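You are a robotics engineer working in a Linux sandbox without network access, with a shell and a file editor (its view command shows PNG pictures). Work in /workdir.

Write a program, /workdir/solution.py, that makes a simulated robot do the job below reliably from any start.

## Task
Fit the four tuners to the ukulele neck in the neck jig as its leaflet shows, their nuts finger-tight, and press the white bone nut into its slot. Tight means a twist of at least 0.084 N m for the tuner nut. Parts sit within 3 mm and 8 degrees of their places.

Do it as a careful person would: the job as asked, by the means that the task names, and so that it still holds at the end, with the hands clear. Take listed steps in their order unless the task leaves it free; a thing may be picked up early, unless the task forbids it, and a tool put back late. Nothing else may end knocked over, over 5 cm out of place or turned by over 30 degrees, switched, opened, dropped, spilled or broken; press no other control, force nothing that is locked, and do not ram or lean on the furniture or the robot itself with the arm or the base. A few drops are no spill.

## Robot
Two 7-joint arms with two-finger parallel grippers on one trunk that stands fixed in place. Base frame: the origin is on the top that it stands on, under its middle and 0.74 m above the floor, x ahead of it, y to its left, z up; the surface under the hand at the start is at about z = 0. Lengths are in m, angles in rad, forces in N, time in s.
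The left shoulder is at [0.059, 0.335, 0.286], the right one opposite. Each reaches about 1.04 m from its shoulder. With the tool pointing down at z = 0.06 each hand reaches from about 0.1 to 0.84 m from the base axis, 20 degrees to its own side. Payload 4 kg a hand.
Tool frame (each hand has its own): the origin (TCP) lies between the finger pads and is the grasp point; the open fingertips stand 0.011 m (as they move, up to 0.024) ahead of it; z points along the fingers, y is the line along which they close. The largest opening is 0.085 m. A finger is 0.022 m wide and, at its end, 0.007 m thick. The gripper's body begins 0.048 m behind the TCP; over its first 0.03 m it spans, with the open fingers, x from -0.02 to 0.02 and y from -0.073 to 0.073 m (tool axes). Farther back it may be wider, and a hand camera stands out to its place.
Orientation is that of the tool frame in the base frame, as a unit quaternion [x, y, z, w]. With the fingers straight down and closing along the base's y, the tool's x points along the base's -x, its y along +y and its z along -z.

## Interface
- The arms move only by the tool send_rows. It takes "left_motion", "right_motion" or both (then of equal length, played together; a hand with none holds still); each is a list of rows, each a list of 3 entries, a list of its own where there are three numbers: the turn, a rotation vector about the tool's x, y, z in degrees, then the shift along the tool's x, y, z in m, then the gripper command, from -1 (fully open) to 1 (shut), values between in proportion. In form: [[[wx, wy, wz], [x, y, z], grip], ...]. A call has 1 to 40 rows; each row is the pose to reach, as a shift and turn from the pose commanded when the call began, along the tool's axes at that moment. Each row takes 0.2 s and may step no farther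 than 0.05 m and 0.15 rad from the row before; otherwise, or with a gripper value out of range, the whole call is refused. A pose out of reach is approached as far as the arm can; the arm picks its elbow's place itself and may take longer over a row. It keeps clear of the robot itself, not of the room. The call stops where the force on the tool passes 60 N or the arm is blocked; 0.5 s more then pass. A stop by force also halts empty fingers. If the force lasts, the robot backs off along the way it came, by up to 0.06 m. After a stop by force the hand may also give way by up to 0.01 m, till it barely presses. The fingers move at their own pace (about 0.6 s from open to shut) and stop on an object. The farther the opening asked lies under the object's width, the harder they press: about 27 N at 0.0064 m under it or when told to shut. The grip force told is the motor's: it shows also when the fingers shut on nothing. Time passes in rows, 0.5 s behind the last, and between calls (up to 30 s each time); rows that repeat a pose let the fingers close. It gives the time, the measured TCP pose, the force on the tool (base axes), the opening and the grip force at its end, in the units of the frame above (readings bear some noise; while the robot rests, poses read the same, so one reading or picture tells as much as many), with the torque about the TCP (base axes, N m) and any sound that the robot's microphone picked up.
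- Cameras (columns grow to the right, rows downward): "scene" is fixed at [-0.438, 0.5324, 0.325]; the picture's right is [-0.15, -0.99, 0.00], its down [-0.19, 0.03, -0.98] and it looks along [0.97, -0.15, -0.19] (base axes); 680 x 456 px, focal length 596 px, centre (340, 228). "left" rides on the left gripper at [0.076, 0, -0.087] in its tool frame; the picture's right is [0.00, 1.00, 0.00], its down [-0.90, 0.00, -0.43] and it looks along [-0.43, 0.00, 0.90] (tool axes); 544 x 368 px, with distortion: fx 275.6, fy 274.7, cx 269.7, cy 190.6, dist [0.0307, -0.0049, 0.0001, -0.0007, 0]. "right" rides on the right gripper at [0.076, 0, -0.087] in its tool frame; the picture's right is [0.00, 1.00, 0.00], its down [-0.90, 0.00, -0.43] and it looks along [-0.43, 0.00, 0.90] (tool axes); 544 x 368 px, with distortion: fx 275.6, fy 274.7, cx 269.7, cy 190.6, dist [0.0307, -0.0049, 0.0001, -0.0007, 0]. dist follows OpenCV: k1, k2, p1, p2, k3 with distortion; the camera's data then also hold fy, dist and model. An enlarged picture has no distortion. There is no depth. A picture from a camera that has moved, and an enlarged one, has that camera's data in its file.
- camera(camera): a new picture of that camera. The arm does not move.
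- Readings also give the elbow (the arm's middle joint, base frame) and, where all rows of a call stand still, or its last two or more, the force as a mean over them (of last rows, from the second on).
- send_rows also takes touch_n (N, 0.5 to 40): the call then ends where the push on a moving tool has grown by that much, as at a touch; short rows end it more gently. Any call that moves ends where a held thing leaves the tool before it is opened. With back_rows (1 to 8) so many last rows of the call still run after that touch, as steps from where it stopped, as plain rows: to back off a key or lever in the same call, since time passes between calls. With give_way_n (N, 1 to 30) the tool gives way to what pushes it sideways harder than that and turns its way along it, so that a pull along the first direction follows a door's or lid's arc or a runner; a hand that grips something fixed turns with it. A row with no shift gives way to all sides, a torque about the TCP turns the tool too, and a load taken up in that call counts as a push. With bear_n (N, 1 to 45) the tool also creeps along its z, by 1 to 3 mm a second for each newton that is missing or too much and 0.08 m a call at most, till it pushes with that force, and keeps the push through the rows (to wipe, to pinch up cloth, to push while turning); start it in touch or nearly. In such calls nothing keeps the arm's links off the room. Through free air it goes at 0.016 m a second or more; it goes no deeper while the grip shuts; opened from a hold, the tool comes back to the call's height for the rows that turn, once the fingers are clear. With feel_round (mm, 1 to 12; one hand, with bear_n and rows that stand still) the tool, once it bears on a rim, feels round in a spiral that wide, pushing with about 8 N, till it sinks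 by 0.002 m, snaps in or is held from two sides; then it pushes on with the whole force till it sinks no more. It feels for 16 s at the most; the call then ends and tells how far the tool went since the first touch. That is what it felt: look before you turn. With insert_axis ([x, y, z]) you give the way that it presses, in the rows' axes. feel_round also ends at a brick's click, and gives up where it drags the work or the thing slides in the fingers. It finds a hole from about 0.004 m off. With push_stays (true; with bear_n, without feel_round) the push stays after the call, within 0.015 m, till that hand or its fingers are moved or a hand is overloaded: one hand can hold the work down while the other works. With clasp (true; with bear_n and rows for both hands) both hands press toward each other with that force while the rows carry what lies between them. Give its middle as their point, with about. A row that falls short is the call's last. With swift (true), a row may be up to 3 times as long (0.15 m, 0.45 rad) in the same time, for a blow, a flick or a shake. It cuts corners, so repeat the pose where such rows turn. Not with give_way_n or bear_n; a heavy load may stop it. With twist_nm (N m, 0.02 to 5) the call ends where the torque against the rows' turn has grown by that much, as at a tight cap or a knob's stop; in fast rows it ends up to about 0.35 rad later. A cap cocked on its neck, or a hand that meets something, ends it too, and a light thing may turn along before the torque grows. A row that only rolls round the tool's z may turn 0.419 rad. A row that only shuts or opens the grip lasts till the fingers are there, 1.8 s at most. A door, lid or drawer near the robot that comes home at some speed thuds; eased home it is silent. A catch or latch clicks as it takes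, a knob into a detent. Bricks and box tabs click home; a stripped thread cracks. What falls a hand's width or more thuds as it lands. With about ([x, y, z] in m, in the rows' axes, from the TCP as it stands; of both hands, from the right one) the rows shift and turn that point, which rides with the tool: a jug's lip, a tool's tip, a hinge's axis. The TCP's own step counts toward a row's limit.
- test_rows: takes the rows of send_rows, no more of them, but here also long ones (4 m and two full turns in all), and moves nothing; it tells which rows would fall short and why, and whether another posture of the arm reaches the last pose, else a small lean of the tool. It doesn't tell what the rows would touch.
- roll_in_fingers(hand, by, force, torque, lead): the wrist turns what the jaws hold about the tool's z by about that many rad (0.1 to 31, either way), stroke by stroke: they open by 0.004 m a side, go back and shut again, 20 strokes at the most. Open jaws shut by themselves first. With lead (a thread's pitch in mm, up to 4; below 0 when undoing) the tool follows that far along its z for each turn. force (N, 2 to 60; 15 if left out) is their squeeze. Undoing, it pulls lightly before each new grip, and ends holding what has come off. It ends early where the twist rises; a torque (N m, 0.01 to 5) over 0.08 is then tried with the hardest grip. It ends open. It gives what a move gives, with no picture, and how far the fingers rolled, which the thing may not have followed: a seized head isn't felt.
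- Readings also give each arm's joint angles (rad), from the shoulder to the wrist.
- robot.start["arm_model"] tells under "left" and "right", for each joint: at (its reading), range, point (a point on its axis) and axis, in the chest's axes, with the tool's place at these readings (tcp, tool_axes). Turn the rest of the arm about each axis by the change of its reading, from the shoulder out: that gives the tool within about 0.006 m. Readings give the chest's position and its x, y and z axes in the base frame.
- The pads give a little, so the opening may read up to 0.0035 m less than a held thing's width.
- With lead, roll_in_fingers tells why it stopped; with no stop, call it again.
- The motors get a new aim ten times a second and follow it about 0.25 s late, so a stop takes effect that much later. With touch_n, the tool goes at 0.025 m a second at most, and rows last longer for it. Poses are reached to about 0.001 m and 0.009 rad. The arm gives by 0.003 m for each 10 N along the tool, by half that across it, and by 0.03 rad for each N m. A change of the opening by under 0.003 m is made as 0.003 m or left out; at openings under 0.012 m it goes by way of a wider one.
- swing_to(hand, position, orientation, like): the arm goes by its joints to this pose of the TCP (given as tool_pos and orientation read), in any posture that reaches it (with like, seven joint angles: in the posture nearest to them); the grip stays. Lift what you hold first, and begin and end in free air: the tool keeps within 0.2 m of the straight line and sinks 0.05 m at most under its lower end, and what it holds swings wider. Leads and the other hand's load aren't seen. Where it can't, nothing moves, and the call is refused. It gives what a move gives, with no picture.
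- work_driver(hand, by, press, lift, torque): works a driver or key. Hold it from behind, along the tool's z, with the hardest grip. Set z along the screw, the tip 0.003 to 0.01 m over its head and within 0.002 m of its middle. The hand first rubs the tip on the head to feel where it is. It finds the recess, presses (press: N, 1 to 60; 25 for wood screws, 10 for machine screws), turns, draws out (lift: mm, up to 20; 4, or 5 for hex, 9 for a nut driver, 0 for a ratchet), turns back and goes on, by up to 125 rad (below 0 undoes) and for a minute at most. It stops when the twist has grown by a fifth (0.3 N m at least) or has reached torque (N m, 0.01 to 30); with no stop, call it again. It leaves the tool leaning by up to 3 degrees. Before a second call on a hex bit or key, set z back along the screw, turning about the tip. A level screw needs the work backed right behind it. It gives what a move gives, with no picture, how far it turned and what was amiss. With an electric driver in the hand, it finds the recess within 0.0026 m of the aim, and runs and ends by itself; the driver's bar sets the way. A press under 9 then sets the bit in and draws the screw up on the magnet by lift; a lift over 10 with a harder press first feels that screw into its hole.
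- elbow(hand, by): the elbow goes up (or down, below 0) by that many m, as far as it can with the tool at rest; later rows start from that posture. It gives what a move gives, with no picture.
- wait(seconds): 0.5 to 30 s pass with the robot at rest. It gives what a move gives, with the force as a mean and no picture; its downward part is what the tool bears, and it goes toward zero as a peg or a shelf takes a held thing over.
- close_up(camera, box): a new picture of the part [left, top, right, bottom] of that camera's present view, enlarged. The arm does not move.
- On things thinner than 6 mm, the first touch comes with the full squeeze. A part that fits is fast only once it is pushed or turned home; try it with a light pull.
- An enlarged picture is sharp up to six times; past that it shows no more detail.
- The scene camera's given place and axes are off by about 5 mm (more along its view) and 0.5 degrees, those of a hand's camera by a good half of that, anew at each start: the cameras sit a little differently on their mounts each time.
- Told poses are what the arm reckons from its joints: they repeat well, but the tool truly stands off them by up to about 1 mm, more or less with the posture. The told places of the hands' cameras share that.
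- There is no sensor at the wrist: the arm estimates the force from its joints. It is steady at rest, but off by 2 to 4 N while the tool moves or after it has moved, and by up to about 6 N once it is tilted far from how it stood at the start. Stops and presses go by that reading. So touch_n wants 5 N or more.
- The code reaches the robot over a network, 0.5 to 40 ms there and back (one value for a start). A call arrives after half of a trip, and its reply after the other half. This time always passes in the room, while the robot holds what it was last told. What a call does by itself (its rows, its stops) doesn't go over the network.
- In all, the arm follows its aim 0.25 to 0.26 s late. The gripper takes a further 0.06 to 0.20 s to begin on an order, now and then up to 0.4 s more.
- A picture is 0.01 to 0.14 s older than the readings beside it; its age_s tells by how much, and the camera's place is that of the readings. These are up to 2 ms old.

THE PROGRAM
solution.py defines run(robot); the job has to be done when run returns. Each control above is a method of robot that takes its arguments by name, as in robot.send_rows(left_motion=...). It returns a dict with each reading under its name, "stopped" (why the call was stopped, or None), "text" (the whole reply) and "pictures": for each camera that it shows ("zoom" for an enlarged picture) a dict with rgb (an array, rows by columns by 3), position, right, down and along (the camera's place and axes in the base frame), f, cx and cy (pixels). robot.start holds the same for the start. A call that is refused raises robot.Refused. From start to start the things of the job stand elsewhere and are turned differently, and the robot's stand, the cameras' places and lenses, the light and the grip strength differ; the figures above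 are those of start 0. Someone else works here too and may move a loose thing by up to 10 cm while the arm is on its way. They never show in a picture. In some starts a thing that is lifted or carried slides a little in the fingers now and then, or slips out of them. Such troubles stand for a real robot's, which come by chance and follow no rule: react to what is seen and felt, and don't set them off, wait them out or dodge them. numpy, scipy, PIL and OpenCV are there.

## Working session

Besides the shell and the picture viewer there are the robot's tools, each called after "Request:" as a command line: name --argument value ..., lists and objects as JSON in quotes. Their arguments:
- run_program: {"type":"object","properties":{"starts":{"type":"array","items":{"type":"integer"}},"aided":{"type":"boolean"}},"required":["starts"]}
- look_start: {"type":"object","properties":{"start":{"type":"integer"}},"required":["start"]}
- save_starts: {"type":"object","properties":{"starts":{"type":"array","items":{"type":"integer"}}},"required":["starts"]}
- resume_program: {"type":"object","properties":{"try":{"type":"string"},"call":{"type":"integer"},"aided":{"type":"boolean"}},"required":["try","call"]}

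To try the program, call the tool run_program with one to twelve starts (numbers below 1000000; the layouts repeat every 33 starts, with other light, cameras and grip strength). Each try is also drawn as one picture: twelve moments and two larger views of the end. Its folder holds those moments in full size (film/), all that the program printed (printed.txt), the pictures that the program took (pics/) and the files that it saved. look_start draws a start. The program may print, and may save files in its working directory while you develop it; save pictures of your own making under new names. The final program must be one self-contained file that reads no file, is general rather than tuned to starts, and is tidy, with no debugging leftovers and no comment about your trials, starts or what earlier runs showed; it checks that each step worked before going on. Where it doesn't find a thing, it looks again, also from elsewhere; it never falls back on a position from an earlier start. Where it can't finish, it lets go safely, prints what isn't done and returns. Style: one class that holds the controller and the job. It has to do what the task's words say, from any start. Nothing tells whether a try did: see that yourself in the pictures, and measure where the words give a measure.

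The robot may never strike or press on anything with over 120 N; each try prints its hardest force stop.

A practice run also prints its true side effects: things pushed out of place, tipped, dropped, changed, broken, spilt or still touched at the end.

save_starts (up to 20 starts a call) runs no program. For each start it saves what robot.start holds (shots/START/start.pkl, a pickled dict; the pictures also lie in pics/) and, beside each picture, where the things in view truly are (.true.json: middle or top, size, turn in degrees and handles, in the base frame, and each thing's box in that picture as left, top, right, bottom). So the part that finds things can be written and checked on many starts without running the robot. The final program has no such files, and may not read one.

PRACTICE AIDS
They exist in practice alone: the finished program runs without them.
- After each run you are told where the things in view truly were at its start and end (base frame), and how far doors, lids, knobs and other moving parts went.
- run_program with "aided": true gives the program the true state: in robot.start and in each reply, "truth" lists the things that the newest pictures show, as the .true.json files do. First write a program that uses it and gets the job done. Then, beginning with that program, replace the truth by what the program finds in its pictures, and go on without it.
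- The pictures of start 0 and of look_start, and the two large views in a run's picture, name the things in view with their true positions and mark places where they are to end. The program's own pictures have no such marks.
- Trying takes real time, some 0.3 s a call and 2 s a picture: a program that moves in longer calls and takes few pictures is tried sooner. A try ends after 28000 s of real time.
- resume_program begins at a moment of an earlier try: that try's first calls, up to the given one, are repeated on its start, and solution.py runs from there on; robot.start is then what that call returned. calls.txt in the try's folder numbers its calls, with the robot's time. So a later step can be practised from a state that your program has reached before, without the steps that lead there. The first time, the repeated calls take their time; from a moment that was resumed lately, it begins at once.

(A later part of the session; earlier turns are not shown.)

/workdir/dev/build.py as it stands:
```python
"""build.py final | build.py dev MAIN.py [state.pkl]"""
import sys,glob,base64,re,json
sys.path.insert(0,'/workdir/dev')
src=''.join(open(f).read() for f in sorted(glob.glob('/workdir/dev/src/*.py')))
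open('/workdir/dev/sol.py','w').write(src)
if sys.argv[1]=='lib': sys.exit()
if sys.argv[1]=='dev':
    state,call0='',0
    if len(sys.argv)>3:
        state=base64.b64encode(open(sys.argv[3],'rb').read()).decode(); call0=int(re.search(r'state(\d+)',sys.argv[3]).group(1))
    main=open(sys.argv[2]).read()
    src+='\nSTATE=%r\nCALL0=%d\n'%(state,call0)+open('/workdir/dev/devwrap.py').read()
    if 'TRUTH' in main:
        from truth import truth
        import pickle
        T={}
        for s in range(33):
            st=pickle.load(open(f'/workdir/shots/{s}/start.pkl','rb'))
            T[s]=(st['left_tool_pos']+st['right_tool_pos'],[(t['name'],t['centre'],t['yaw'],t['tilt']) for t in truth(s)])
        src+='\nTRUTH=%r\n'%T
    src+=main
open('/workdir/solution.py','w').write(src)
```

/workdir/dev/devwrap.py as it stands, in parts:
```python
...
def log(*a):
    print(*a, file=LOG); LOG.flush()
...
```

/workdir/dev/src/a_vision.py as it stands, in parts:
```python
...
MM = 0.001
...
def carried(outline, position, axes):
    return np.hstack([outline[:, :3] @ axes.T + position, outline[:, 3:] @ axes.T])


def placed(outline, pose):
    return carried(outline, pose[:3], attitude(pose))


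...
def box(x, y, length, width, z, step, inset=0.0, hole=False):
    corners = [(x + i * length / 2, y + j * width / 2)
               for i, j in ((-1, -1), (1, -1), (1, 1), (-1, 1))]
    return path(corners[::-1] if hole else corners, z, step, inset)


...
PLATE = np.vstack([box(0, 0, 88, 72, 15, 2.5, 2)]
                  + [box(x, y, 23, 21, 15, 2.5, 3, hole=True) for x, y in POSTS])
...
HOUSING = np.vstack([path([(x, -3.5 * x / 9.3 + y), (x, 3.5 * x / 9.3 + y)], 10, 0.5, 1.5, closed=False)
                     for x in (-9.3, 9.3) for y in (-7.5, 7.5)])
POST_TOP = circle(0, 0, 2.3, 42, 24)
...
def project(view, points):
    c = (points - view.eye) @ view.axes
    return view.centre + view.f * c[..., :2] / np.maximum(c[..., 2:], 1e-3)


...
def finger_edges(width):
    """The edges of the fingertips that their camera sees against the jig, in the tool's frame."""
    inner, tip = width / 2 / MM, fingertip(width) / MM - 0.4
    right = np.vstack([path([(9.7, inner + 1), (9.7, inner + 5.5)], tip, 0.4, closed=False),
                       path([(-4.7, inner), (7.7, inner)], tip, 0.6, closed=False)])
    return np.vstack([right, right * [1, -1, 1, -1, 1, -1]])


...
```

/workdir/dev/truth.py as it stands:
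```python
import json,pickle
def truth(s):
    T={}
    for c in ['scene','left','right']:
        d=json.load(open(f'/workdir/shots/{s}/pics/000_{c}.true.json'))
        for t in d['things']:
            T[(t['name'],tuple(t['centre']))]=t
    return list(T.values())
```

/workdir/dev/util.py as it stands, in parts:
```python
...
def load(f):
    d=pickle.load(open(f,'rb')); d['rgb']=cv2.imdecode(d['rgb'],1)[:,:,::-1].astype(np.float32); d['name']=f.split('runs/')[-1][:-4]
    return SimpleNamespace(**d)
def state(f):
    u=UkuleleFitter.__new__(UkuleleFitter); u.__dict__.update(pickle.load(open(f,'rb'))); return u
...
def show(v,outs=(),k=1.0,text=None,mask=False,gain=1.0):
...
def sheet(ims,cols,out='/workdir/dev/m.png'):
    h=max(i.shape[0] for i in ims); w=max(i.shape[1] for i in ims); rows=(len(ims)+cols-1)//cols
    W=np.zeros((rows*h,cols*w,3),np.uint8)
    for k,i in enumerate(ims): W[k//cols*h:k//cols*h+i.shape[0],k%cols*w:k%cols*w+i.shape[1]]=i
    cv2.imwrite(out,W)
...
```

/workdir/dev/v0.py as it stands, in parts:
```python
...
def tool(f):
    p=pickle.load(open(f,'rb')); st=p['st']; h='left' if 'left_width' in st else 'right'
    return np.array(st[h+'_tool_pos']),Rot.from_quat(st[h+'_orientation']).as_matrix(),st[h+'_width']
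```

Request:
run_program --starts '[28,6,0,5]'

```text
start 28: the program ran to its end; ended at 241 s after 112 calls; force stops 0; side effects: none; picture: runs/010_start28/film.png
truly, at the start (base frame, m): ukulele neck middle [0.436, 0.234, 0.011], turned -88.0 degrees; ukulele tuner middle [0.1, -0.091, 0.021], turned -70.0 degrees; brass tuner washer middle [0.4, -0.042, 0.015], turned -93.0 degrees; ukulele tuner middle [0.118, -0.025, 0.021], turned -128.0 degrees; brass tuner washer middle [0.4, -0.08, 0.015], turned -90.0 degrees; ukulele tuner middle [0.267, -0.242, 0.021], turned 49.0 degrees; brass tuner washer middle [0.395, -0.118, 0.015], turned -94.0 degrees; ukulele tuner middle [0.342, -0.048, 0.021], turned -153.0 degrees; brass tuner washer middle [0.411, -0.158, 0.013], turned -74.0 degrees; tuner nut middle [0.446, -0.159, 0.003], turned -29.0 degrees; tuner nut middle [0.237, -0.051, 0.003], turned 94.0 degrees; tuner nut middle [0.21, -0.258, 0.003], turned 41.0 degrees; tuner nut middle [0.222, 0.064, 0.003], turned 131.0 degrees; white bone nut middle [0.117, 0.053, 0.005], turned -49.0 degrees; tuner leaflet middle [0.609, 0.095, 0.133], turned -86.0 degrees; maple spacer middle [0.362, -0.35, 0.016], turned -90.0 degrees
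truly, at the end (base frame, m): ukulele neck middle [0.32, 0.211, 0.034], turned -90.0 degrees; ukulele tuner middle [0.352, 0.114, 0.033], turned -90.0 degrees; brass tuner washer middle [0.4, -0.042, 0.015], turned -93.0 degrees; ukulele tuner middle [0.288, 0.114, 0.033], turned 90.0 degrees; brass tuner washer middle [0.4, -0.08, 0.015], turned -90.0 degrees; ukulele tuner middle [0.288, 0.066, 0.033], turned 90.0 degrees; brass tuner washer middle [0.395, -0.118, 0.015], turned -94.0 degrees; ukulele tuner middle [0.352, 0.066, 0.033], turned -90.0 degrees; brass tuner washer middle [0.411, -0.158, 0.013], turned -74.0 degrees; tuner nut middle [0.446, -0.159, 0.003], turned -29.0 degrees; tuner nut middle [0.237, -0.051, 0.003], turned 94.0 degrees; tuner nut middle [0.21, -0.258, 0.003], turned 41.0 degrees; tuner nut middle [0.222, 0.064, 0.003], turned 131.0 degrees; white bone nut middle [0.117, 0.053, 0.005], turned -49.0 degrees; tuner leaflet middle [0.609, 0.095, 0.133], turned -86.0 degrees

start 6: the program ran to its end; ended at 258 s after 121 calls; force stops 0; side effects: none; picture: runs/010_start6/film.png
truly, at the start (base frame, m): ukulele neck middle [0.43, 0.148, 0.011], turned -86.0 degrees; ukulele tuner middle [0.052, -0.115, 0.021], turned 119.0 degrees; brass tuner washer middle [0.409, -0.137, 0.013], turned -76.0 degrees; ukulele tuner middle [0.431, -0.072, 0.021], turned -98.0 degrees; brass tuner washer middle [0.397, -0.181, 0.015], turned -86.0 degrees; ukulele tuner middle [0.225, -0.011, 0.021], turned -142.0 degrees; brass tuner washer middle [0.4, -0.22, 0.015], turned -90.0 degrees; ukulele tuner middle [0.306, -0.223, 0.021], turned 134.0 degrees; brass tuner washer middle [0.405, -0.272, 0.007], turned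 -94.0 degrees; tuner nut middle [0.231, -0.18, 0.003], turned 28.0 degrees; tuner nut middle [0.488, -0.093, 0.003], turned -125.0 degrees; tuner nut middle [0.442, -0.329, 0.003], turned 154.0 degrees; tuner nut middle [0.132, -0.038, 0.003], turned 57.0 degrees; white bone nut middle [0.054, -0.166, 0.005], turned 41.0 degrees; tuner leaflet middle [0.629, 0.01, 0.133], turned -90.0 degrees; maple spacer middle [0.362, -0.45, 0.016], turned -90.0 degrees
truly, at the end (base frame, m): ukulele neck middle [0.321, 0.111, 0.034], turned -90.0 degrees; ukulele tuner middle [0.288, 0.013, 0.033], turned 91.0 degrees; brass tuner washer middle [0.409, -0.137, 0.013], turned -76.0 degrees; ukulele tuner middle [0.288, -0.035, 0.033], turned 90.0 degrees; brass tuner washer middle [0.397, -0.181, 0.015], turned -86.0 degrees; ukulele tuner middle [0.352, 0.014, 0.033], turned -90.0 degrees; brass tuner washer middle [0.4, -0.22, 0.015], turned -90.0 degrees; ukulele tuner middle [0.352, -0.034, 0.033], turned -89.0 degrees; brass tuner washer middle [0.405, -0.272, 0.007], turned -94.0 degrees; tuner nut middle [0.231, -0.18, 0.003], turned 28.0 degrees; tuner nut middle [0.488, -0.093, 0.003], turned -125.0 degrees; tuner nut middle [0.442, -0.329, 0.003], turned 154.0 degrees; tuner nut middle [0.132, -0.038, 0.003], turned 57.0 degrees; white bone nut middle [0.054, -0.166, 0.005], turned 41.0 degrees; tuner leaflet middle [0.629, 0.01, 0.133], turned -90.0 degrees; pickup base plate middle [0.341, -0.613, 0.024], turned -90.0 degrees

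start 0: the program ran to its end; ended at 337 s after 163 calls; force stops 0; side effects: none; picture: runs/010_start0/film.png
truly, at the start (base frame, m): ukulele neck middle [0.828, 0.492, 0.011], turned -130.0 degrees; ukulele tuner middle [0.408, 0.496, 0.021], turned -157.0 degrees; brass tuner washer middle [0.573, 0.29, 0.015], turned -135.0 degrees; ukulele tuner middle [0.539, 0.58, 0.021], turned -62.0 degrees; brass tuner washer middle [0.553, 0.258, 0.013], turned -125.0 degrees; ukulele tuner middle [0.336, 0.366, 0.021], turned 160.0 degrees; brass tuner washer middle [0.522, 0.228, 0.015], turned -132.0 degrees; ukulele tuner middle [0.528, 0.325, 0.021], turned 117.0 degrees; brass tuner washer middle [0.488, 0.205, 0.015], turned -135.0 degrees; tuner nut middle [0.442, 0.296, 0.003], turned -120.0 degrees; tuner nut middle [0.282, 0.336, 0.003], turned 85.0 degrees; tuner nut middle [0.646, 0.339, 0.003], turned -153.0 degrees; tuner nut middle [0.47, 0.335, 0.003], turned 112.0 degrees; white bone nut middle [0.456, 0.535, 0.005], turned -44.0 degrees; pickup leaflet middle [0.409, -0.197, 0.133], turned -135.0 degrees; cream slug coil middle [0.343, 0.025, 0.006], turned -135.0 degrees
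truly, at the end (base frame, m): ukulele neck middle [0.696, 0.524, 0.034], turned -135.0 degrees; ukulele tuner middle [0.569, 0.443, 0.033], turned 45.0 degrees; brass tuner washer middle [0.573, 0.29, 0.015], turned -135.0 degrees; ukulele tuner middle [0.648, 0.432, 0.033], turned -136.0 degrees; brass tuner washer middle [0.553, 0.258, 0.013], turned -125.0 degrees; ukulele tuner middle [0.614, 0.398, 0.033], turned -135.0 degrees; brass tuner washer middle [0.522, 0.228, 0.015], turned -132.0 degrees; ukulele tuner middle [0.603, 0.477, 0.033], turned 45.0 degrees; brass tuner washer middle [0.488, 0.205, 0.015], turned -135.0 degrees; tuner nut middle [0.442, 0.296, 0.003], turned -120.0 degrees; tuner nut middle [0.282, 0.336, 0.003], turned 85.0 degrees; tuner nut middle [0.646, 0.339, 0.003], turned -153.0 degrees; tuner nut middle [0.47, 0.335, 0.003], turned 112.0 degrees; white bone nut middle [0.456, 0.535, 0.005], turned -44.0 degrees; tuner leaflet middle [0.863, 0.279, 0.133], turned -138.0 degrees; pickup leaflet middle [0.409, -0.197, 0.133], turned -135.0 degrees

start 5: the program ran to its end; ended at 286 s after 135 calls; force stops 0; side effects: none; picture: runs/010_start5/film.png
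truly, at the start (base frame, m): ukulele neck middle [0.316, 0.214, 0.011], turned -89.0 degrees; ukulele tuner middle [0.157, -0.151, 0.021], turned -173.0 degrees; brass tuner washer middle [0.251, -0.092, 0.015], turned -96.0 degrees; ukulele tuner middle [0.313, -0.068, 0.021], turned -144.0 degrees; brass tuner washer middle [0.25, -0.13, 0.015], turned -90.0 degrees; ukulele tuner middle [0.065, 0.12, 0.021], turned 89.0 degrees; brass tuner washer middle [0.25, -0.17, 0.015], turned -90.0 degrees; brass tuner washer middle [0.254, -0.209, 0.015], turned -98.0 degrees; tuner nut middle [0.392, -0.187, 0.003], turned -125.0 degrees; tuner nut middle [0.308, -0.121, 0.003], turned 67.0 degrees; tuner nut middle [0.345, -0.14, 0.003], turned -24.0 degrees; tuner nut middle [0.341, -0.238, 0.003], turned 44.0 degrees; white bone nut middle [-0.051, -0.109, 0.005], turned -154.0 degrees; tuner leaflet middle [0.479, 0.06, 0.133], turned -90.0 degrees; pickup leaflet middle [0.479, -0.55, 0.133], turned -90.0 degrees
truly, at the end (base frame, m): ukulele neck middle [0.171, 0.163, 0.034], turned -90.0 degrees; ukulele tuner middle [0.202, 0.064, 0.033], turned -90.0 degrees; ukulele tuner middle [0.138, 0.065, 0.033], turned 90.0 degrees; ukulele tuner middle [0.138, 0.017, 0.033], turned 90.0 degrees; brass tuner washer middle [0.254, -0.209, 0.015], turned -98.0 degrees; tuner nut middle [0.392, -0.187, 0.003], turned -125.0 degrees; tuner nut middle [0.308, -0.121, 0.003], turned 67.0 degrees; tuner nut middle [0.345, -0.14, 0.003], turned -24.0 degrees; tuner nut middle [0.341, -0.238, 0.003], turned 44.0 degrees; white bone nut middle [-0.051, -0.109, 0.005], turned -154.0 degrees; tuner leaflet middle [0.479, 0.06, 0.133], turned -90.0 degrees
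```

```bash
cd /workdir; for s in 28 6 0 5; do echo "--- $s"; grep -hE "^(held|short|felt|borne|plate|rim|pinpoint.*False|grasp .*neck|grasped False|==|jig)" runs/010_start$s/log.txt | cut -c1-200; done; tail -32 runs/010_start28/log.txt | cut -c1-220
```

```text
--- 28
jig [ 0.3203  0.0886 -0.0003  1.5685]
== state 24 surveyed
held tuner 0.5 [-1.7206 -0.     -0.      0.     -0.     -0.    ]
plate 0.6979682230054474 [ 0.0002 -0.0011  0.0002  0.0008] goal [0.3423 0.0635 0.0404]
short [-0.      0.      0.0035]
borne [ 0.0002 -0.0001  0.0034]
felt [ 0.0003  0.003  -0.0002]
== state 41 tuner
held tuner 0.52 [-1.3283  0.     -0.      0.     -0.     -0.    ]
plate 0.6840957928123322 [ 0.0002 -0.0012  0.0005 -0.0018] goal [0.3019 0.0635 0.0402]
short [ 0.0004 -0.0003  0.0033]
borne [ 0.0005 -0.0004  0.0031]
felt [ 0.0008  0.003  -0.0001]
== state 58 tuner
held tuner 0.54 [ 0.3421  0.     -0.     -0.     -0.      0.    ]
plate 0.5207870470689231 [ 0.0001 -0.001   0.      0.0027] goal [0.3403 0.1116 0.0397]
short [0.0004 0.     0.0038]
borne [0.0006 0.     0.0037]
felt [-0.0005  0.0031  0.0002]
== state 76 tuner
held tuner 1.0 [-2.426 -0.    -0.    -0.    -0.     0.   ]
plate 0.5089828957477084 [-0.0004  0.001   0.0002 -0.0003] goal [0.2976 0.1137 0.0397]
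short [ 0.0006 -0.0003  0.0002]
== state 92 tuner
grasp left neck cost 0.0 [0.4363 0.2054 0.0269] z axis [ 0.  0. -1.]
held neck 0.98 [ -1.7108  -0.0651   0.1108   0.6304 -10.2171  -4.69  ]
rim 1.0 [-0.0013 -0.0002  0.0001 -0.0001] goal [0.3191 0.182  0.049 ]
short [ 0.0003 -0.0002  0.0239]
short [0.0005 0.0001 0.0162]
== state 112 neck
--- 6
jig [ 0.3214 -0.0113 -0.0007  1.5812]
== state 24 surveyed
held tuner 1.0 [-2.5706 -0.     -0.     -0.     -0.      0.    ]
plate 0.8334552865176474 [-0.0001 -0.     -0.0001  0.0014] goal [ 0.3388 -0.0351  0.0392]
short [-0.0001 -0.0005  0.0043]
borne [ 0.0001 -0.0006  0.0041]
felt [-0.      0.001   0.0008]
== state 41 tuner
held tuner 0.57 [ 0.7779  0.     -0.      0.     -0.     -0.    ]
plate 0.7319120644416944 [-0.0003  0.0002 -0.0003 -0.0007] goal [ 0.3003 -0.0353  0.0391]
short [ 0.     -0.0003  0.0045]
borne [ 0.0002 -0.0006  0.0044]
felt [-0.0005  0.0012  0.001 ]
== state 59 tuner
pinpoint tuner False [ 0.2187 -0.0054  0.      5.4454] [ 0.2187 -0.0054  0.      5.4454]
held tuner 0.55 [-0.7067  0.     -0.      0.     -0.     -0.    ]
plate 0.5720348937384139 [ 0.0002 -0.0009 -0.0003 -0.0014] goal [0.3422 0.012  0.0394]
short [0.0003 0.0003 0.004 ]
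borne [0.0004 0.0002 0.0039]
felt [-0.001   0.0022  0.0006]
== state 82 tuner
held tuner 0.5 [-1.3433 -0.     -0.      0.     -0.     -0.    ]
plate 0.486052187668403 [ 0.0003 -0.0003  0.0006 -0.0008] goal [0.3028 0.0123 0.0397]
short [-0.0002 -0.0004  0.0035]
borne [-0.0002 -0.0004  0.0033]
felt [-0.0004  0.0014  0.0003]
== state 100 tuner
grasp left neck cost 0.0 [0.4341 0.1196 0.0269] z axis [ 0.  0. -1.]
held neck 1.0 [-1.8998 -0.0914  0.1111  0.6508 -8.4777 -1.3293]
rim 1.0 [ 0.0007 -0.      0.0006 -0.0001] goal [0.3211 0.082  0.0494]
short [ 0.0003 -0.0003  0.0237]
short [-0.0003  0.0004  0.0162]
== state 121 neck
--- 0
jig [ 0.6098  0.4378 -0.0016  0.7878]
== state 30 surveyed
pinpoint tuner False [0.3411 0.3742 0.     4.3982] [0.3411 0.3742 0.     4.3982]
held tuner 1.0 [-0.8778 -0.      0.     -0.      0.      0.    ]
plate 0.8478772458811198 [-0.0002  0.0006  0.0001  0.001 ] goal [0.606  0.4081 0.0381]
short [0.0007 0.0001 0.0052]
borne [0.001  0.0002 0.0051]
felt [-0.0014 -0.0006  0.0016]
== state 52 tuner
held tuner 0.5 [ 1.2801 -0.      0.      0.      0.     -0.    ]
plate 0.7074002870232587 [ 0.0001 -0.0002  0.0004 -0.0006] goal [0.5781 0.4354 0.0388]
short [-0.0004  0.0004  0.0054]
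borne [0.     0.0002 0.0034]
felt [-0.001   0.0007  0.0036]
== state 70 tuner
held tuner 1.0 [-1.0233 -0.     -0.      0.     -0.     -0.    ]
plate 0.6638674921997693 [ 0.0006 -0.0004  0.001   0.0014] goal [0.6422 0.4397 0.0392]
short [0.0001 0.     0.0043]
borne [0.0007 0.     0.0039]
felt [-0.0027  0.0004  0.0007]
== state 88 tuner
held tuner 0.75 [-2.1465 -0.     -0.     -0.     -0.      0.    ]
plate 0.5150952588585632 [-0.0002  0.      0.0001  0.0004] goal [0.6141 0.4672 0.0382]
short [ 0.0001 -0.0002  0.0015]
== state 104 tuner
grasp left neck cost 10.0 [0.8078 0.4671 0.029 ] z axis [ 0.159   0.1895 -0.9689]
grasped False
grasp left neck cost 0.0 [0.6842 0.3189 0.0269] z axis [ 0.  0. -1.]
grasped False
grasp left neck cost 10.0 [0.8042 0.457  0.029 ] z axis [ 0.1624  0.1867 -0.9689]
held neck 0.8 [ -1.2926   0.0443   0.2429   0.1609 -28.6127   2.0386]
rim 0.9317402633773763 [0.0003 0.0003 0.     0.0002] goal [0.6725 0.5008 0.0489]
short [ 0.0002 -0.0001  0.0235]
short [0.0005 0.0004 0.0041]
== state 163 neck
--- 5
jig [0.1705 0.0421 0.0002 1.5733]
== state 26 surveyed
grasped False
held tuner 0.52 [ 2.9773  0.     -0.      0.     -0.     -0.    ]
plate 0.722523431563427 [-0.      0.0013 -0.     -0.0022] goal [0.1878 0.0194 0.0398]
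short [-0.0002 -0.0004  0.0031]
borne [-0.0002 -0.0006  0.003 ]
felt [-0.0007 -0.0026  0.0001]
== state 53 tuner
held tuner 0.5 [-1.2513 -0.     -0.     -0.     -0.      0.    ]
plate 0.711828537185386 [ 0.0001  0.0011 -0.0001  0.0001] goal [0.1516 0.0192 0.0399]
short [-0.0002  0.0001  0.0034]
borne [-0.0002 -0.      0.0033]
felt [-0.0007 -0.0021  0.0001]
== state 70 tuner
held tuner 0.51 [ 1.2478 -0.     -0.     -0.     -0.      0.    ]
plate 0.6028487194671639 [0.     0.0011 0.0002 0.0001] goal [0.1887 0.0673 0.0402]
short [-0.0002 -0.0001  0.003 ]
borne [-0.0002 -0.0003  0.003 ]
felt [-0.0006 -0.0018 -0.0004]
== state 87 tuner
held tuner 0.52 [-0.1629  0.     -0.     -0.     -0.      0.    ]
plate 0.49179464916544685 [0.0002 0.0007 0.0002 0.0009] goal [0.1507 0.0657 0.0399]
short [0.0001 0.0004 0.0033]
borne [0.0001 0.0006 0.0032]
felt [ 0.0001 -0.002  -0.0002]
== state 114 tuner
grasp right neck cost 0.0 [0.3177 0.1877 0.0269] z axis [ 0.  0. -1.]
held neck 0.96 [  0.6708   0.0673   0.1397  -0.0612 -12.1773   0.0851]
rim 1.0 [ 0.0004  0.      0.0002 -0.    ] goal [0.1706 0.1374 0.0491]
short [0.0001 0.0003 0.024 ]
short [0.0004 0.0001 0.0019]
== state 135 neck
#90 t216.4 send_ l n1  p[0.2982, 0.1134, 0.0398] F[-0.4, -0.1, -0.4] T w0.0281 f0 q[0.71, 0.55, -0.03, 2.26, 0.05, 0.34, 2.37] 
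#91 t217.4 send_ l n2  p[0.2979, 0.1136, 0.0923] F[-1.6, 0.9, -1.7] T w0.0281 f0 q[0.68, 0.4, -0.06, 2.21, 0.05, 0.53, 2.36] 
#92 picture v0092_fit_tuner
== state 92 tuner
#93 t219.1 send_ l n1  p[0.2979, 0.1136, 0.0921] F[-1.7, 0.8, -1.6] T w0.0703 f0 q[0.68, 0.4, -0.06, 2.21, 0.05, 0.53, 2.36] 
#94 t223.2 swing l n0  p[0.4387, 0.2042, 0.0923] F[-1.9, -0.2, -1.0] T w0.0703 f0 q[0.3, 0.52, -0.02, 1.97, 0.02, 0.65, 1.24] 
#95 picture v0095_pinpoint
pinpoint neck True [0.4382 0.1091 0.     1.5708] [0.4381 0.1105 0.     1.5895]
grasp left neck cost 0.0 [0.4363 0.2054 0.0269] z axis [ 0.  0. -1.]
#96 t224.6 send_ l n1  p[0.4361, 0.2055, 0.0869] F[-1.8, -0.6, -0.5] T w0.0524 f0 q[0.3, 0.52, -0.02, 1.99, 0.01, 0.63, 1.22] 
#97 t228.3 send_ l n16 {'touch_n': 7.0} p[0.436, 0.2054, 0.0271] F[-1.6, 0.7, -0.1] T[0.1, -0.19, 0.09] w0.0524 f0 q[0.3, 0.66, -0.02, 2.02, 0.02, 0.46, 1.21] 
#98 t229.4 send_ l n1  p[0.4359, 0.2055, 0.027] F[-2.8, 1.1, -0.5] T w0.0369 f35 q[0.3, 0.66, -0.02, 2.02, 0.02, 0.46, 1.21] 
#99 t230.9 send_ l n5  p[0.4358, 0.2054, 0.092] F[-1.7, -0.4, -2.9] T w0.0369 f35 q[0.29, 0.51, -0.04, 1.98, 0.03, 0.64, 1.21] 
grasped True
#100 t231.7 send_ l n1  p[0.4363, 0.2054, 0.0999] F[-1.6, 0.2, -3.0] T w0.0369 f35 q[0.29, 0.5, -0.04, 1.97, 0.03, 0.67, 1.21] 
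#101 t233.4 send_ l n6  p[0.3197, 0.1843, 0.1003] F[-0.1, 1.4, -2.9] T w0.0369 f35 q[0.45, 0.34, -0.06, 2.28, 0.04, 0.52, 1.02] 
#102 t234.3 send_ l n2  p[0.3209, 0.184, 0.0857] F[-1.8, 0.2, -1.6] T w0.0369 f35 q[0.45, 0.38, -0.06, 2.29, 0.05, 0.46, 1.02] 
#103 picture v0103_fit_neck
held neck 0.98 [ -1.7108  -0.0651   0.1108   0.6304 -10.2171  -4.69  ]
rim 1.0 [-0.0013 -0.0002  0.0001 -0.0001] goal [0.3191 0.182  0.049 ]
#104 t235.1 send_ l n1  p[0.3192, 0.1813, 0.0852] F[-1.8, 0.4, -2.2] T w0.0369 f34 q[0.46, 0.39, -0.06, 2.29, 0.05, 0.46, 1.01] 
#105 picture v0105_fit_neck
#106 t237.1 send_ l n7 {'touch_n': 5} p[0.3194, 0.1818, 0.0729] F[-1.8, 0.0, -0.7] T[0.08, -0.18, 0.19] w0.0369 f35 q[0.46, 0.42, -0.06, 2.31, 0.05, 0.41, 1.01] 
short [ 0.0003 -0.0002  0.0239]
#107 picture v0107_fit_neck
#108 t238.9 send_ l n13 {'touch_n': 5} p[0.3196, 0.1821, 0.0652] F[-1.1, 0.8, 2.1] T[-0.05, 0.01, 0.19] w0.0369 f35 q[0.46, 0.44, -0.06, 2.31, 0.06, 0.38, 1.01] stopped in row 6 (left hand): the force on the tool changed
short [0.0005 0.0001 0.0162]
#109 picture v0109_fit_neck
#110 t239.9 send_ l n1  p[0.3196, 0.1821, 0.0651] F[-0.7, 0.2, 2.0] T w0.0502 f0 q[0.46, 0.44, -0.06, 2.32, 0.06, 0.38, 1.01] 
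#111 t240.6 send_ l n1  p[0.3194, 0.1817, 0.0915] F[-0.8, -1.5, -1.2] T w0.0502 f0 q[0.45, 0.37, -0.08, 2.29, 0.05, 0.48, 1.01] 
#112 picture v0112_fit_neck
== state 112 neck
```

```bash
cd /workdir; python3 dev/util.py 4 0.9 runs/010_start28/v*fit_neck.pkl runs/010_start0/v*fit_neck.pkl runs/010_start5/v*fit_neck.pkl
```

```text
(no output)
```

View /workdir/dev/m.png

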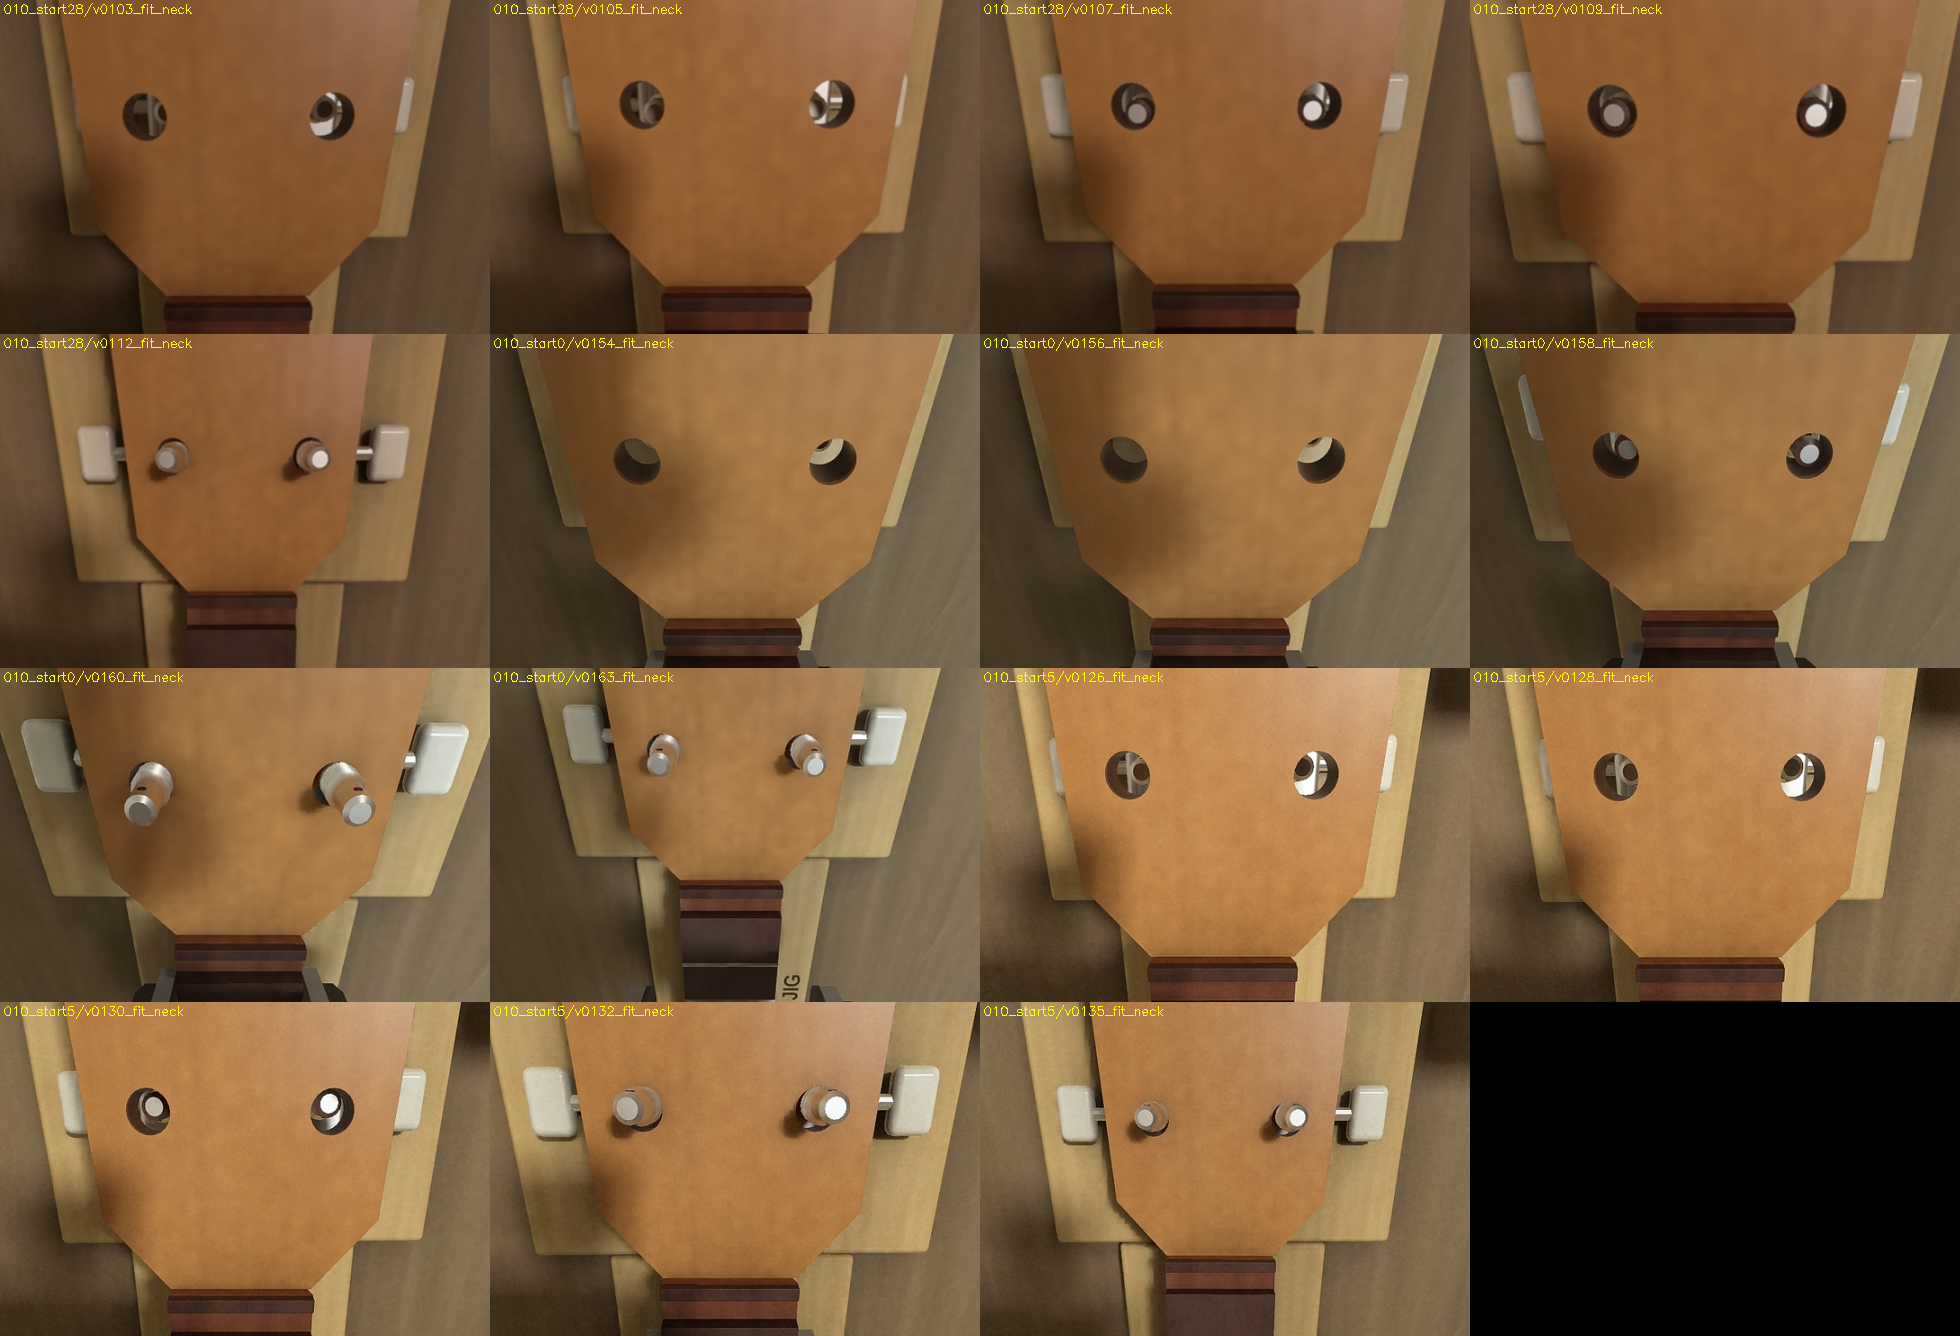

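```bash
cd /workdir; awk '/== state 104/,/held neck/' runs/010_start0/log.txt | cut -c1-250; echo; awk '/== state 26/,/held tuner/' runs/010_start5/log.txt | cut -c1-250
```

```text
== state 104 tuner
#105 t212.8 send_ l n1  p[0.6143, 0.4676, 0.0919] F[-1.0, -0.1, 0.7] T w0.0705 f0 q[-0.25, 0.82, -0.01, 1.33, 0.01, 1.0, 1.02] 
#106 t217.5 swing l n0  p[0.8083, 0.465, 0.0918] F[-1.3, 0.2, 0.7] T w0.0705 f0 q[-0.12, 1.19, -0.04, 0.54, 0.22, 1.23, 2.36] 
#107 picture v0107_pinpoint
pinpoint neck True [0.7486 0.3983 0.     0.8378] [ 0.7504  0.3987 -0.      0.8726]
grasp left neck cost 10.0 [0.8078 0.4671 0.029 ] z axis [ 0.159   0.1895 -0.9689]
#108 t218.6 send_ l n1  p[0.8074, 0.4671, 0.0878] F[-0.8, 0.1, 0.3] T w0.0525 f0 q[-0.12, 1.2, -0.03, 0.53, 0.21, 1.23, 2.33] 
#109 t222.1 send_ l n15 {'touch_n': 7.0} p[0.8075, 0.4669, 0.0283] F[-1.1, -0.5, 1.7] T[-0.03, 0.09, 0.0] w0.0525 f0 q[-0.12, 1.26, -0.03, 0.59, 0.22, 1.12, 2.3] 
#110 t223.7 send_ l n1  p[0.8082, 0.467, 0.0292] F[-1.2, -0.9, 0.3] T w0.0372 f27 q[-0.12, 1.26, -0.03, 0.58, 0.22, 1.13, 2.31] 
#111 t225.6 send_ l n5  p[0.8081, 0.4667, 0.0925] F[-1.7, 0.3, -0.3] T w0.0127 f3 q[-0.12, 1.2, -0.04, 0.52, 0.22, 1.25, 2.33] stopped in row 5 (left hand): the held thing left the tool; the commanded pose is now the measured one
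#112 t226.7 send_ l n1  p[0.808, 0.4667, 0.0921] F[-1.9, 0.4, -0.1] T w0.0447 f0 q[-0.12, 1.2, -0.04, 0.52, 0.22, 1.25, 2.33] 
grasped False
#113 picture v0113_fetch
#114 t230.0 swing l n0  p[0.7292, 0.561, 0.2899] F[-0.3, 0.9, -0.5] T w0.0447 f0 q[-0.28, 0.84, -0.04, 0.67, 0.18, 1.38, 2.6] 
#115 picture v0115_look_further
#116 picture v0116_look_further
known [('bone nut', 0.93, [0.459, 0.534]), ('washer', 1.0, [0.523, 0.226]), ('washer', 1.0, [0.555, 0.257]), ('washer', 1.0, [0.574, 0.288]), ('nut', 0.93, [0.647, 0.338]), ('washer', 1.0, [0.489, 0.204]), ('nut', 0.97, [0.471, 0.337]), ('nut', 0.97,
#117 t236.4 swing l n0  p[0.7227, 0.3986, 0.2902] F[-1.5, 0.7, -1.5] T w0.0447 f0 q[-0.0, 0.74, 0.0, 0.86, 0.22, 1.33, 2.33] 
#118 picture v0118_look_further
#119 picture v0119_look_further
known [('bone nut', 0.93, [0.459, 0.534]), ('washer', 1.0, [0.523, 0.226]), ('washer', 1.0, [0.555, 0.257]), ('washer', 1.0, [0.574, 0.288]), ('nut', 0.93, [0.647, 0.338]), ('washer', 1.0, [0.489, 0.204]), ('nut', 0.97, [0.471, 0.337]), ('nut', 0.97,
#120 t241.2 send_ l n1  p[0.7226, 0.3984, 0.2897] F[-1.5, 0.6, -1.8] T w0.0707 f0 q[-0.0, 0.74, 0.0, 0.86, 0.21, 1.33, 2.33] 
#121 t251.1 swing l n0  p[0.6821, 0.3185, 0.0917] F[-1.1, 0.4, 1.5] T w0.0707 f0 q[0.03, 0.93, 0.02, 1.08, -0.02, 1.12, -0.84] 
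#122 picture v0122_pinpoint
pinpoint neck True [0.746  0.3888 0.     3.9794] [ 0.7467  0.3904 -0.      3.9942]
grasp left neck cost 0.0 [0.6842 0.3189 0.0269] z axis [ 0.  0. -1.]
#123 t252.5 send_ l n1  p[0.6842, 0.3186, 0.087] F[-1.1, -0.5, 1.2] T w0.0515 f0 q[0.02, 0.94, 0.02, 1.08, -0.03, 1.12, -0.85] 
#124 t256.2 send_ l n16 {'touch_n': 7.0} p[0.6838, 0.3192, 0.0265] F[-0.9, -0.4, 0.6] T[0.13, 0.07, 0.11] w0.0515 f0 q[0.02, 1.02, 0.02, 1.12, -0.03, 1.0, -0.85] 
#125 t257.5 send_ l n1  p[0.6841, 0.3192, 0.0272] F[-0.5, 0.7, 0.2] T w0.0000 f20 q[0.02, 1.02, 0.02, 1.12, -0.03, 1.0, -0.85] 
#126 t258.6 send_ l n1  p[0.6841, 0.3192, 0.0272] F[-0.5, 0.5, 0.2] T w0.0447 f0 q[0.02, 1.02, 0.02, 1.12, -0.03, 1.0, -0.85] 
#127 t259.5 send_ l n2  p[0.6841, 0.3193, 0.0922] F[-0.9, 0.2, -0.8] T w0.0447 f0 q[0.03, 0.94, 0.03, 1.07, -0.03, 1.13, -0.85] 
grasped False
#128 picture v0128_fetch
#129 t262.7 swing l n0  p[0.625, 0.2945, 0.2972] F[-0.3, -0.1, 0.4] T w0.0447 f0 q[0.07, 0.64, 0.03, 0.98, -0.02, 1.52, -0.84] 
#130 picture v0130_look_further
#131 picture v0131_look_further
known [('washer', 1.0, [0.523, 0.226]), ('washer', 1.0, [0.574, 0.288]), ('washer', 1.0, [0.489, 0.204]), ('nut', 0.97, [0.471, 0.337]), ('nut', 0.97, [0.443, 0.299]), ('nut', 0.96, [0.285, 0.337]), ('washer', 1.0, [0.555, 0.257]), ('nut', 0.97, [0.6
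#132 t269.1 swing l n0  p[0.4906, 0.1598, 0.2975] F[-2.5, 0.2, -0.2] T w0.0447 f0 q[0.36, 0.38, -0.01, 1.41, 0.0, 1.35, -1.16] 
#133 picture v0133_look_further
#134 picture v0134_look_further
known [('washer', 1.0, [0.523, 0.226]), ('washer', 1.0, [0.574, 0.288]), ('washer', 1.0, [0.489, 0.204]), ('nut', 0.97, [0.647, 0.338]), ('bone nut', 0.93, [0.459, 0.532]), ('washer', 1.0, [0.554, 0.256]), ('nut', 0.95, [0.47, 0.334]), ('nut', 0.94, 
#135 t283.7 swing l n0  p[0.3122, 0.2974, 0.2972] F[0.2, 0.3, 0.3] T w0.0447 f0 q[0.09, -0.1, -0.04, 1.99, -0.0, 1.26, 2.23] 
#136 picture v0136_look_further
#137 picture v0137_look_further
known [('washer', 1.0, [0.574, 0.288]), ('nut', 0.97, [0.647, 0.338]), ('bone nut', 0.93, [0.459, 0.532]), ('washer', 1.0, [0.554, 0.256]), ('nut', 0.95, [0.47, 0.334]), ('washer', 1.0, [0.491, 0.204]), ('washer', 1.0, [0.525, 0.227]), ('nut', 0.95, 
#138 t296.9 swing l n0  p[0.4195, 0.4001, 0.2968] F[-0.6, -0.6, 1.6] T w0.0447 f0 q[-0.13, 0.16, 0.08, 1.72, -0.02, 1.27, -0.57] 
#139 picture v0139_look_further
#140 picture v0140_look_further
known [('bone nut', 0.93, [0.459, 0.532]), ('nut', 0.95, [0.283, 0.334]), ('washer', 1.0, [0.49, 0.204]), ('washer', 1.0, [0.524, 0.227]), ('washer', 1.0, [0.555, 0.258]), ('washer', 1.0, [0.574, 0.289]), ('nut', 0.97, [0.646, 0.339]), ('nut', 0.97, 
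#141 t303.7 swing l n0  p[0.5539, 0.5345, 0.2971] F[-0.2, 0.2, -0.4] T w0.0447 f0 q[-0.38, 0.56, 0.02, 1.13, -0.0, 1.46, -0.39] 
#142 picture v0142_look_further
#143 picture v0143_look_further
known [('nut', 0.95, [0.283, 0.334]), ('washer', 1.0, [0.49, 0.204]), ('washer', 1.0, [0.524, 0.227]), ('washer', 1.0, [0.555, 0.258]), ('washer', 1.0, [0.574, 0.289]), ('nut', 0.97, [0.471, 0.335]), ('nut', 0.92, [0.444, 0.296]), ('bone nut', 0.93, 
#144 t308.8 send_ l n1  p[0.5539, 0.5342, 0.2974] F[-1.3, 0.4, -0.2] T w0.0707 f0 q[-0.39, 0.56, 0.02, 1.13, -0.01, 1.46, -0.39] 
#145 t317.4 swing l n0  p[0.8043, 0.456, 0.0926] F[-1.9, -0.7, 0.4] T w0.0707 f0 q[-0.11, 1.18, -0.05, 0.57, 0.23, 1.22, 2.34] 
#146 picture v0146_pinpoint
pinpoint neck True [0.7446 0.3898 0.     0.8378] [ 0.7456  0.3896 -0.      0.8549]
grasp left neck cost 10.0 [0.8042 0.457  0.029 ] z axis [ 0.1624  0.1867 -0.9689]
#147 t319.0 send_ l n1  p[0.8042, 0.4569, 0.0869] F[-2.1, -0.5, -0.4] T w0.0528 f0 q[-0.11, 1.18, -0.05, 0.6, 0.23, 1.19, 2.32] 
#148 t322.5 send_ l n15 {'touch_n': 7.0} p[0.8041, 0.4572, 0.0282] F[-0.3, -0.1, -0.2] T[0.17, -0.04, 0.06] w0.0528 f0 q[-0.1, 1.23, -0.01, 0.65, 0.21, 1.08, 2.31] 
#149 t324.1 send_ l n1  p[0.8041, 0.4567, 0.0284] F[-1.6, 0.6, -0.3] T w0.0372 f26 q[-0.1, 1.23, -0.01, 0.65, 0.21, 1.08, 2.31] 
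#150 t325.6 send_ l n5  p[0.8042, 0.4566, 0.0918] F[-0.6, 1.1, -2.1] T w0.0372 f27 q[-0.11, 1.17, -0.02, 0.58, 0.21, 1.21, 2.33] 
grasped True
#151 t326.3 send_ l n1  p[0.8042, 0.4566, 0.0994] F[-2.1, -0.1, -2.6] T w0.0372 f27 q[-0.11, 1.17, -0.02, 0.57, 0.2, 1.23, 2.34] 
#152 t328.3 send_ l n7  p[0.6723, 0.5007, 0.1008] F[-1.0, -0.2, -1.9] T w0.0372 f27 q[-0.23, 0.82, -0.04, 1.32, 0.24, 0.8, 2.4] 
#153 t329.4 send_ l n2  p[0.6722, 0.5008, 0.0865] F[-0.5, -1.3, -1.0] T w0.0372 f26 q[-0.23, 0.84, -0.04, 1.34, 0.24, 0.77, 2.4] 
#154 picture v0154_fit_neck
held neck 0.8 [ -1.2926   0.0443   0.2429   0.1609 -28.6127   2.0386]

== state 26 surveyed
#27 t66.6 send_ l n1  p[0.1716, -0.2197, 0.2927] F[0.8, 0.6, 0.2] T w0.0705 f0 q[1.33, 0.51, -0.04, 1.23, -0.01, 1.25, 0.22] 
#28 t68.7 swing l n0  p[0.1569, -0.1367, 0.0918] F[0.1, -1.5, 2.1] T w0.0705 f0 q[1.34, 0.64, -0.03, 1.71, 0.02, 0.79, 0.09] 
#29 picture v0029_pinpoint
pinpoint tuner True [ 0.1568 -0.1364  0.      4.8171] [ 0.1581 -0.1362  0.      4.8334]
grasp left tuner cost 0.0 [ 0.1581 -0.1362  0.028 ] z axis [ 0.  0. -1.]
#30 t70.1 send_ l n1  p[0.1581, -0.1365, 0.0869] F[-0.8, -1.7, 2.0] T w0.0315 f0 q[1.35, 0.65, -0.02, 1.71, 0.02, 0.78, 0.08] 
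#31 t73.6 send_ l n15 {'touch_n': 7.0} p[0.158, -0.136, 0.0282] F[-0.2, -1.1, 2.0] T[0.11, -0.01, 0.12] w0.0315 f0 q[1.35, 0.76, -0.02, 1.74, 0.02, 0.64, 0.07] 
#32 t74.7 send_ l n1  p[0.1581, -0.1361, 0.0281] F[-0.1, -1.0, 1.6] T w0.0220 f38 q[1.35, 0.76, -0.02, 1.74, 0.02, 0.64, 0.07] 
#33 t76.1 send_ l n5  p[0.158, -0.136, 0.0858] F[0.1, -1.5, -0.9] T w0.0000 f30 q[1.34, 0.65, -0.03, 1.71, 0.03, 0.77, 0.07] stopped in row 5 (left hand): the held thing left the tool; the commanded pose is now the measured one
#34 t77.2 send_ l n1  p[0.1579, -0.1361, 0.0859] F[0.4, -1.2, -1.2] T w0.0308 f0 q[1.34, 0.65, -0.03, 1.71, 0.03, 0.77, 0.07] 
#35 t77.9 send_ l n1  p[0.158, -0.1356, 0.0918] F[2.1, -0.7, 0.0] T w0.0308 f0 q[1.34, 0.64, -0.03, 1.71, 0.03, 0.79, 0.07] 
grasped False
#36 picture v0036_fetch
#37 t80.0 send_ l n1  p[0.1581, -0.1357, 0.0918] F[1.7, -0.8, 0.0] T w0.0699 f0 q[1.34, 0.64, -0.03, 1.71, 0.03, 0.79, 0.07] 
#38 t81.2 swing l n0  p[0.1638, -0.1323, 0.0922] F[-0.7, -2.0, -0.3] T w0.0699 f0 q[1.36, 0.64, 0.02, 1.72, -0.02, 0.78, -0.07] 
#39 picture v0039_pinpoint
pinpoint tuner True [ 0.1641 -0.1326  0.      5.0265] [ 0.1646 -0.1304  0.     11.2391]
grasp left tuner cost 0.0 [ 0.1646 -0.1304  0.028 ] z axis [ 0.  0. -1.]
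#40 t82.7 send_ l n1  p[0.1646, -0.1305, 0.0871] F[0.1, -0.4, 1.7] T w0.0308 f0 q[1.34, 0.64, -0.0, 1.73, 0.0, 0.77, -0.02] 
#41 t86.2 send_ l n15 {'touch_n': 7.0} p[0.1645, -0.1307, 0.0276] F[-0.9, -1.8, 1.9] T[0.29, -0.37, 0.21] w0.0308 f0 q[1.34, 0.76, -0.0, 1.76, 0.01, 0.62, -0.02] 
#42 t87.1 send_ l n1  p[0.1646, -0.1307, 0.0277] F[-0.9, -1.6, 2.0] T w0.0220 f38 q[1.34, 0.76, -0.0, 1.76, 0.01, 0.62, -0.02] 
#43 t88.6 send_ l n5  p[0.1646, -0.1306, 0.092] F[-0.9, 0.1, -3.1] T w0.0220 f38 q[1.34, 0.64, -0.01, 1.72, 0.01, 0.78, -0.02] 
grasped True
#44 t92.6 swing l n0  p[0.1904, 0.0188, 0.0919] F[0.1, -2.1, -0.3] T w0.0220 f38 q[1.18, 0.42, 0.01, 2.17, -0.01, 0.55, -1.16] 
#45 t93.5 send_ l n2  p[0.1906, 0.0184, 0.0554] F[0.8, 0.2, 1.7] T w0.0220 f38 q[1.18, 0.52, 0.01, 2.2, -0.02, 0.42, -1.15] 
#46 picture v0046_fit_tuner
held tuner 0.52 [ 2.9773  0.     -0.      0.     -0.     -0.    ]
```

```bash
cd /workdir; cat > dev/t1.py <<'EOF'
from util import *
ims=[]
for run,ks in (('010_start28',(0,3)),('010_start5',(0,2))):
    fs=sorted(glob.glob(f'/workdir/runs/{run}/v*_fit_tuner.pkl'))
    u=state(sorted(glob.glob(f'/workdir/runs/{run}/state*'))[-1])
    L=[l for l in open(f'/workdir/runs/{run}/log.txt') if l.startswith('held tuner')]
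    P=[l for l in open(f'/workdir/runs/{run}/log.txt') if l.startswith('plate')]
    for k in ks:
        v=load(fs[2*k])
        a=[np.array(s.split(),float) for s in re.findall(r'\[([^\]]*)\]',L[k]+P[k])]
        jig=u.jig_for[v.hand]+a[1]
        full=np.vstack([HOUSING,POST_TOP,box(0,0,20,22,0,1.5,2)])
        E=carried(full,v.tcp+v.tool@(a[0][:3]*MM+[0,0,0.028]),v.tool@np.diag([1,-1,-1]))
        im=show(v,[E,placed(PLATE,jig),carried(finger_edges(v.width),v.tcp,v.tool)],k=3,gain=1.3)
        c=project(v,E[:,:3].mean(0))*3
        x0=int(c[0]-270); y0=int(max(0,c[1]-450))
        ims.append(im[y0:y0+800,x0:x0+540])
sheet(ims,4)
EOF
cd dev; python3 t1.py
```

```text
(no output)
```

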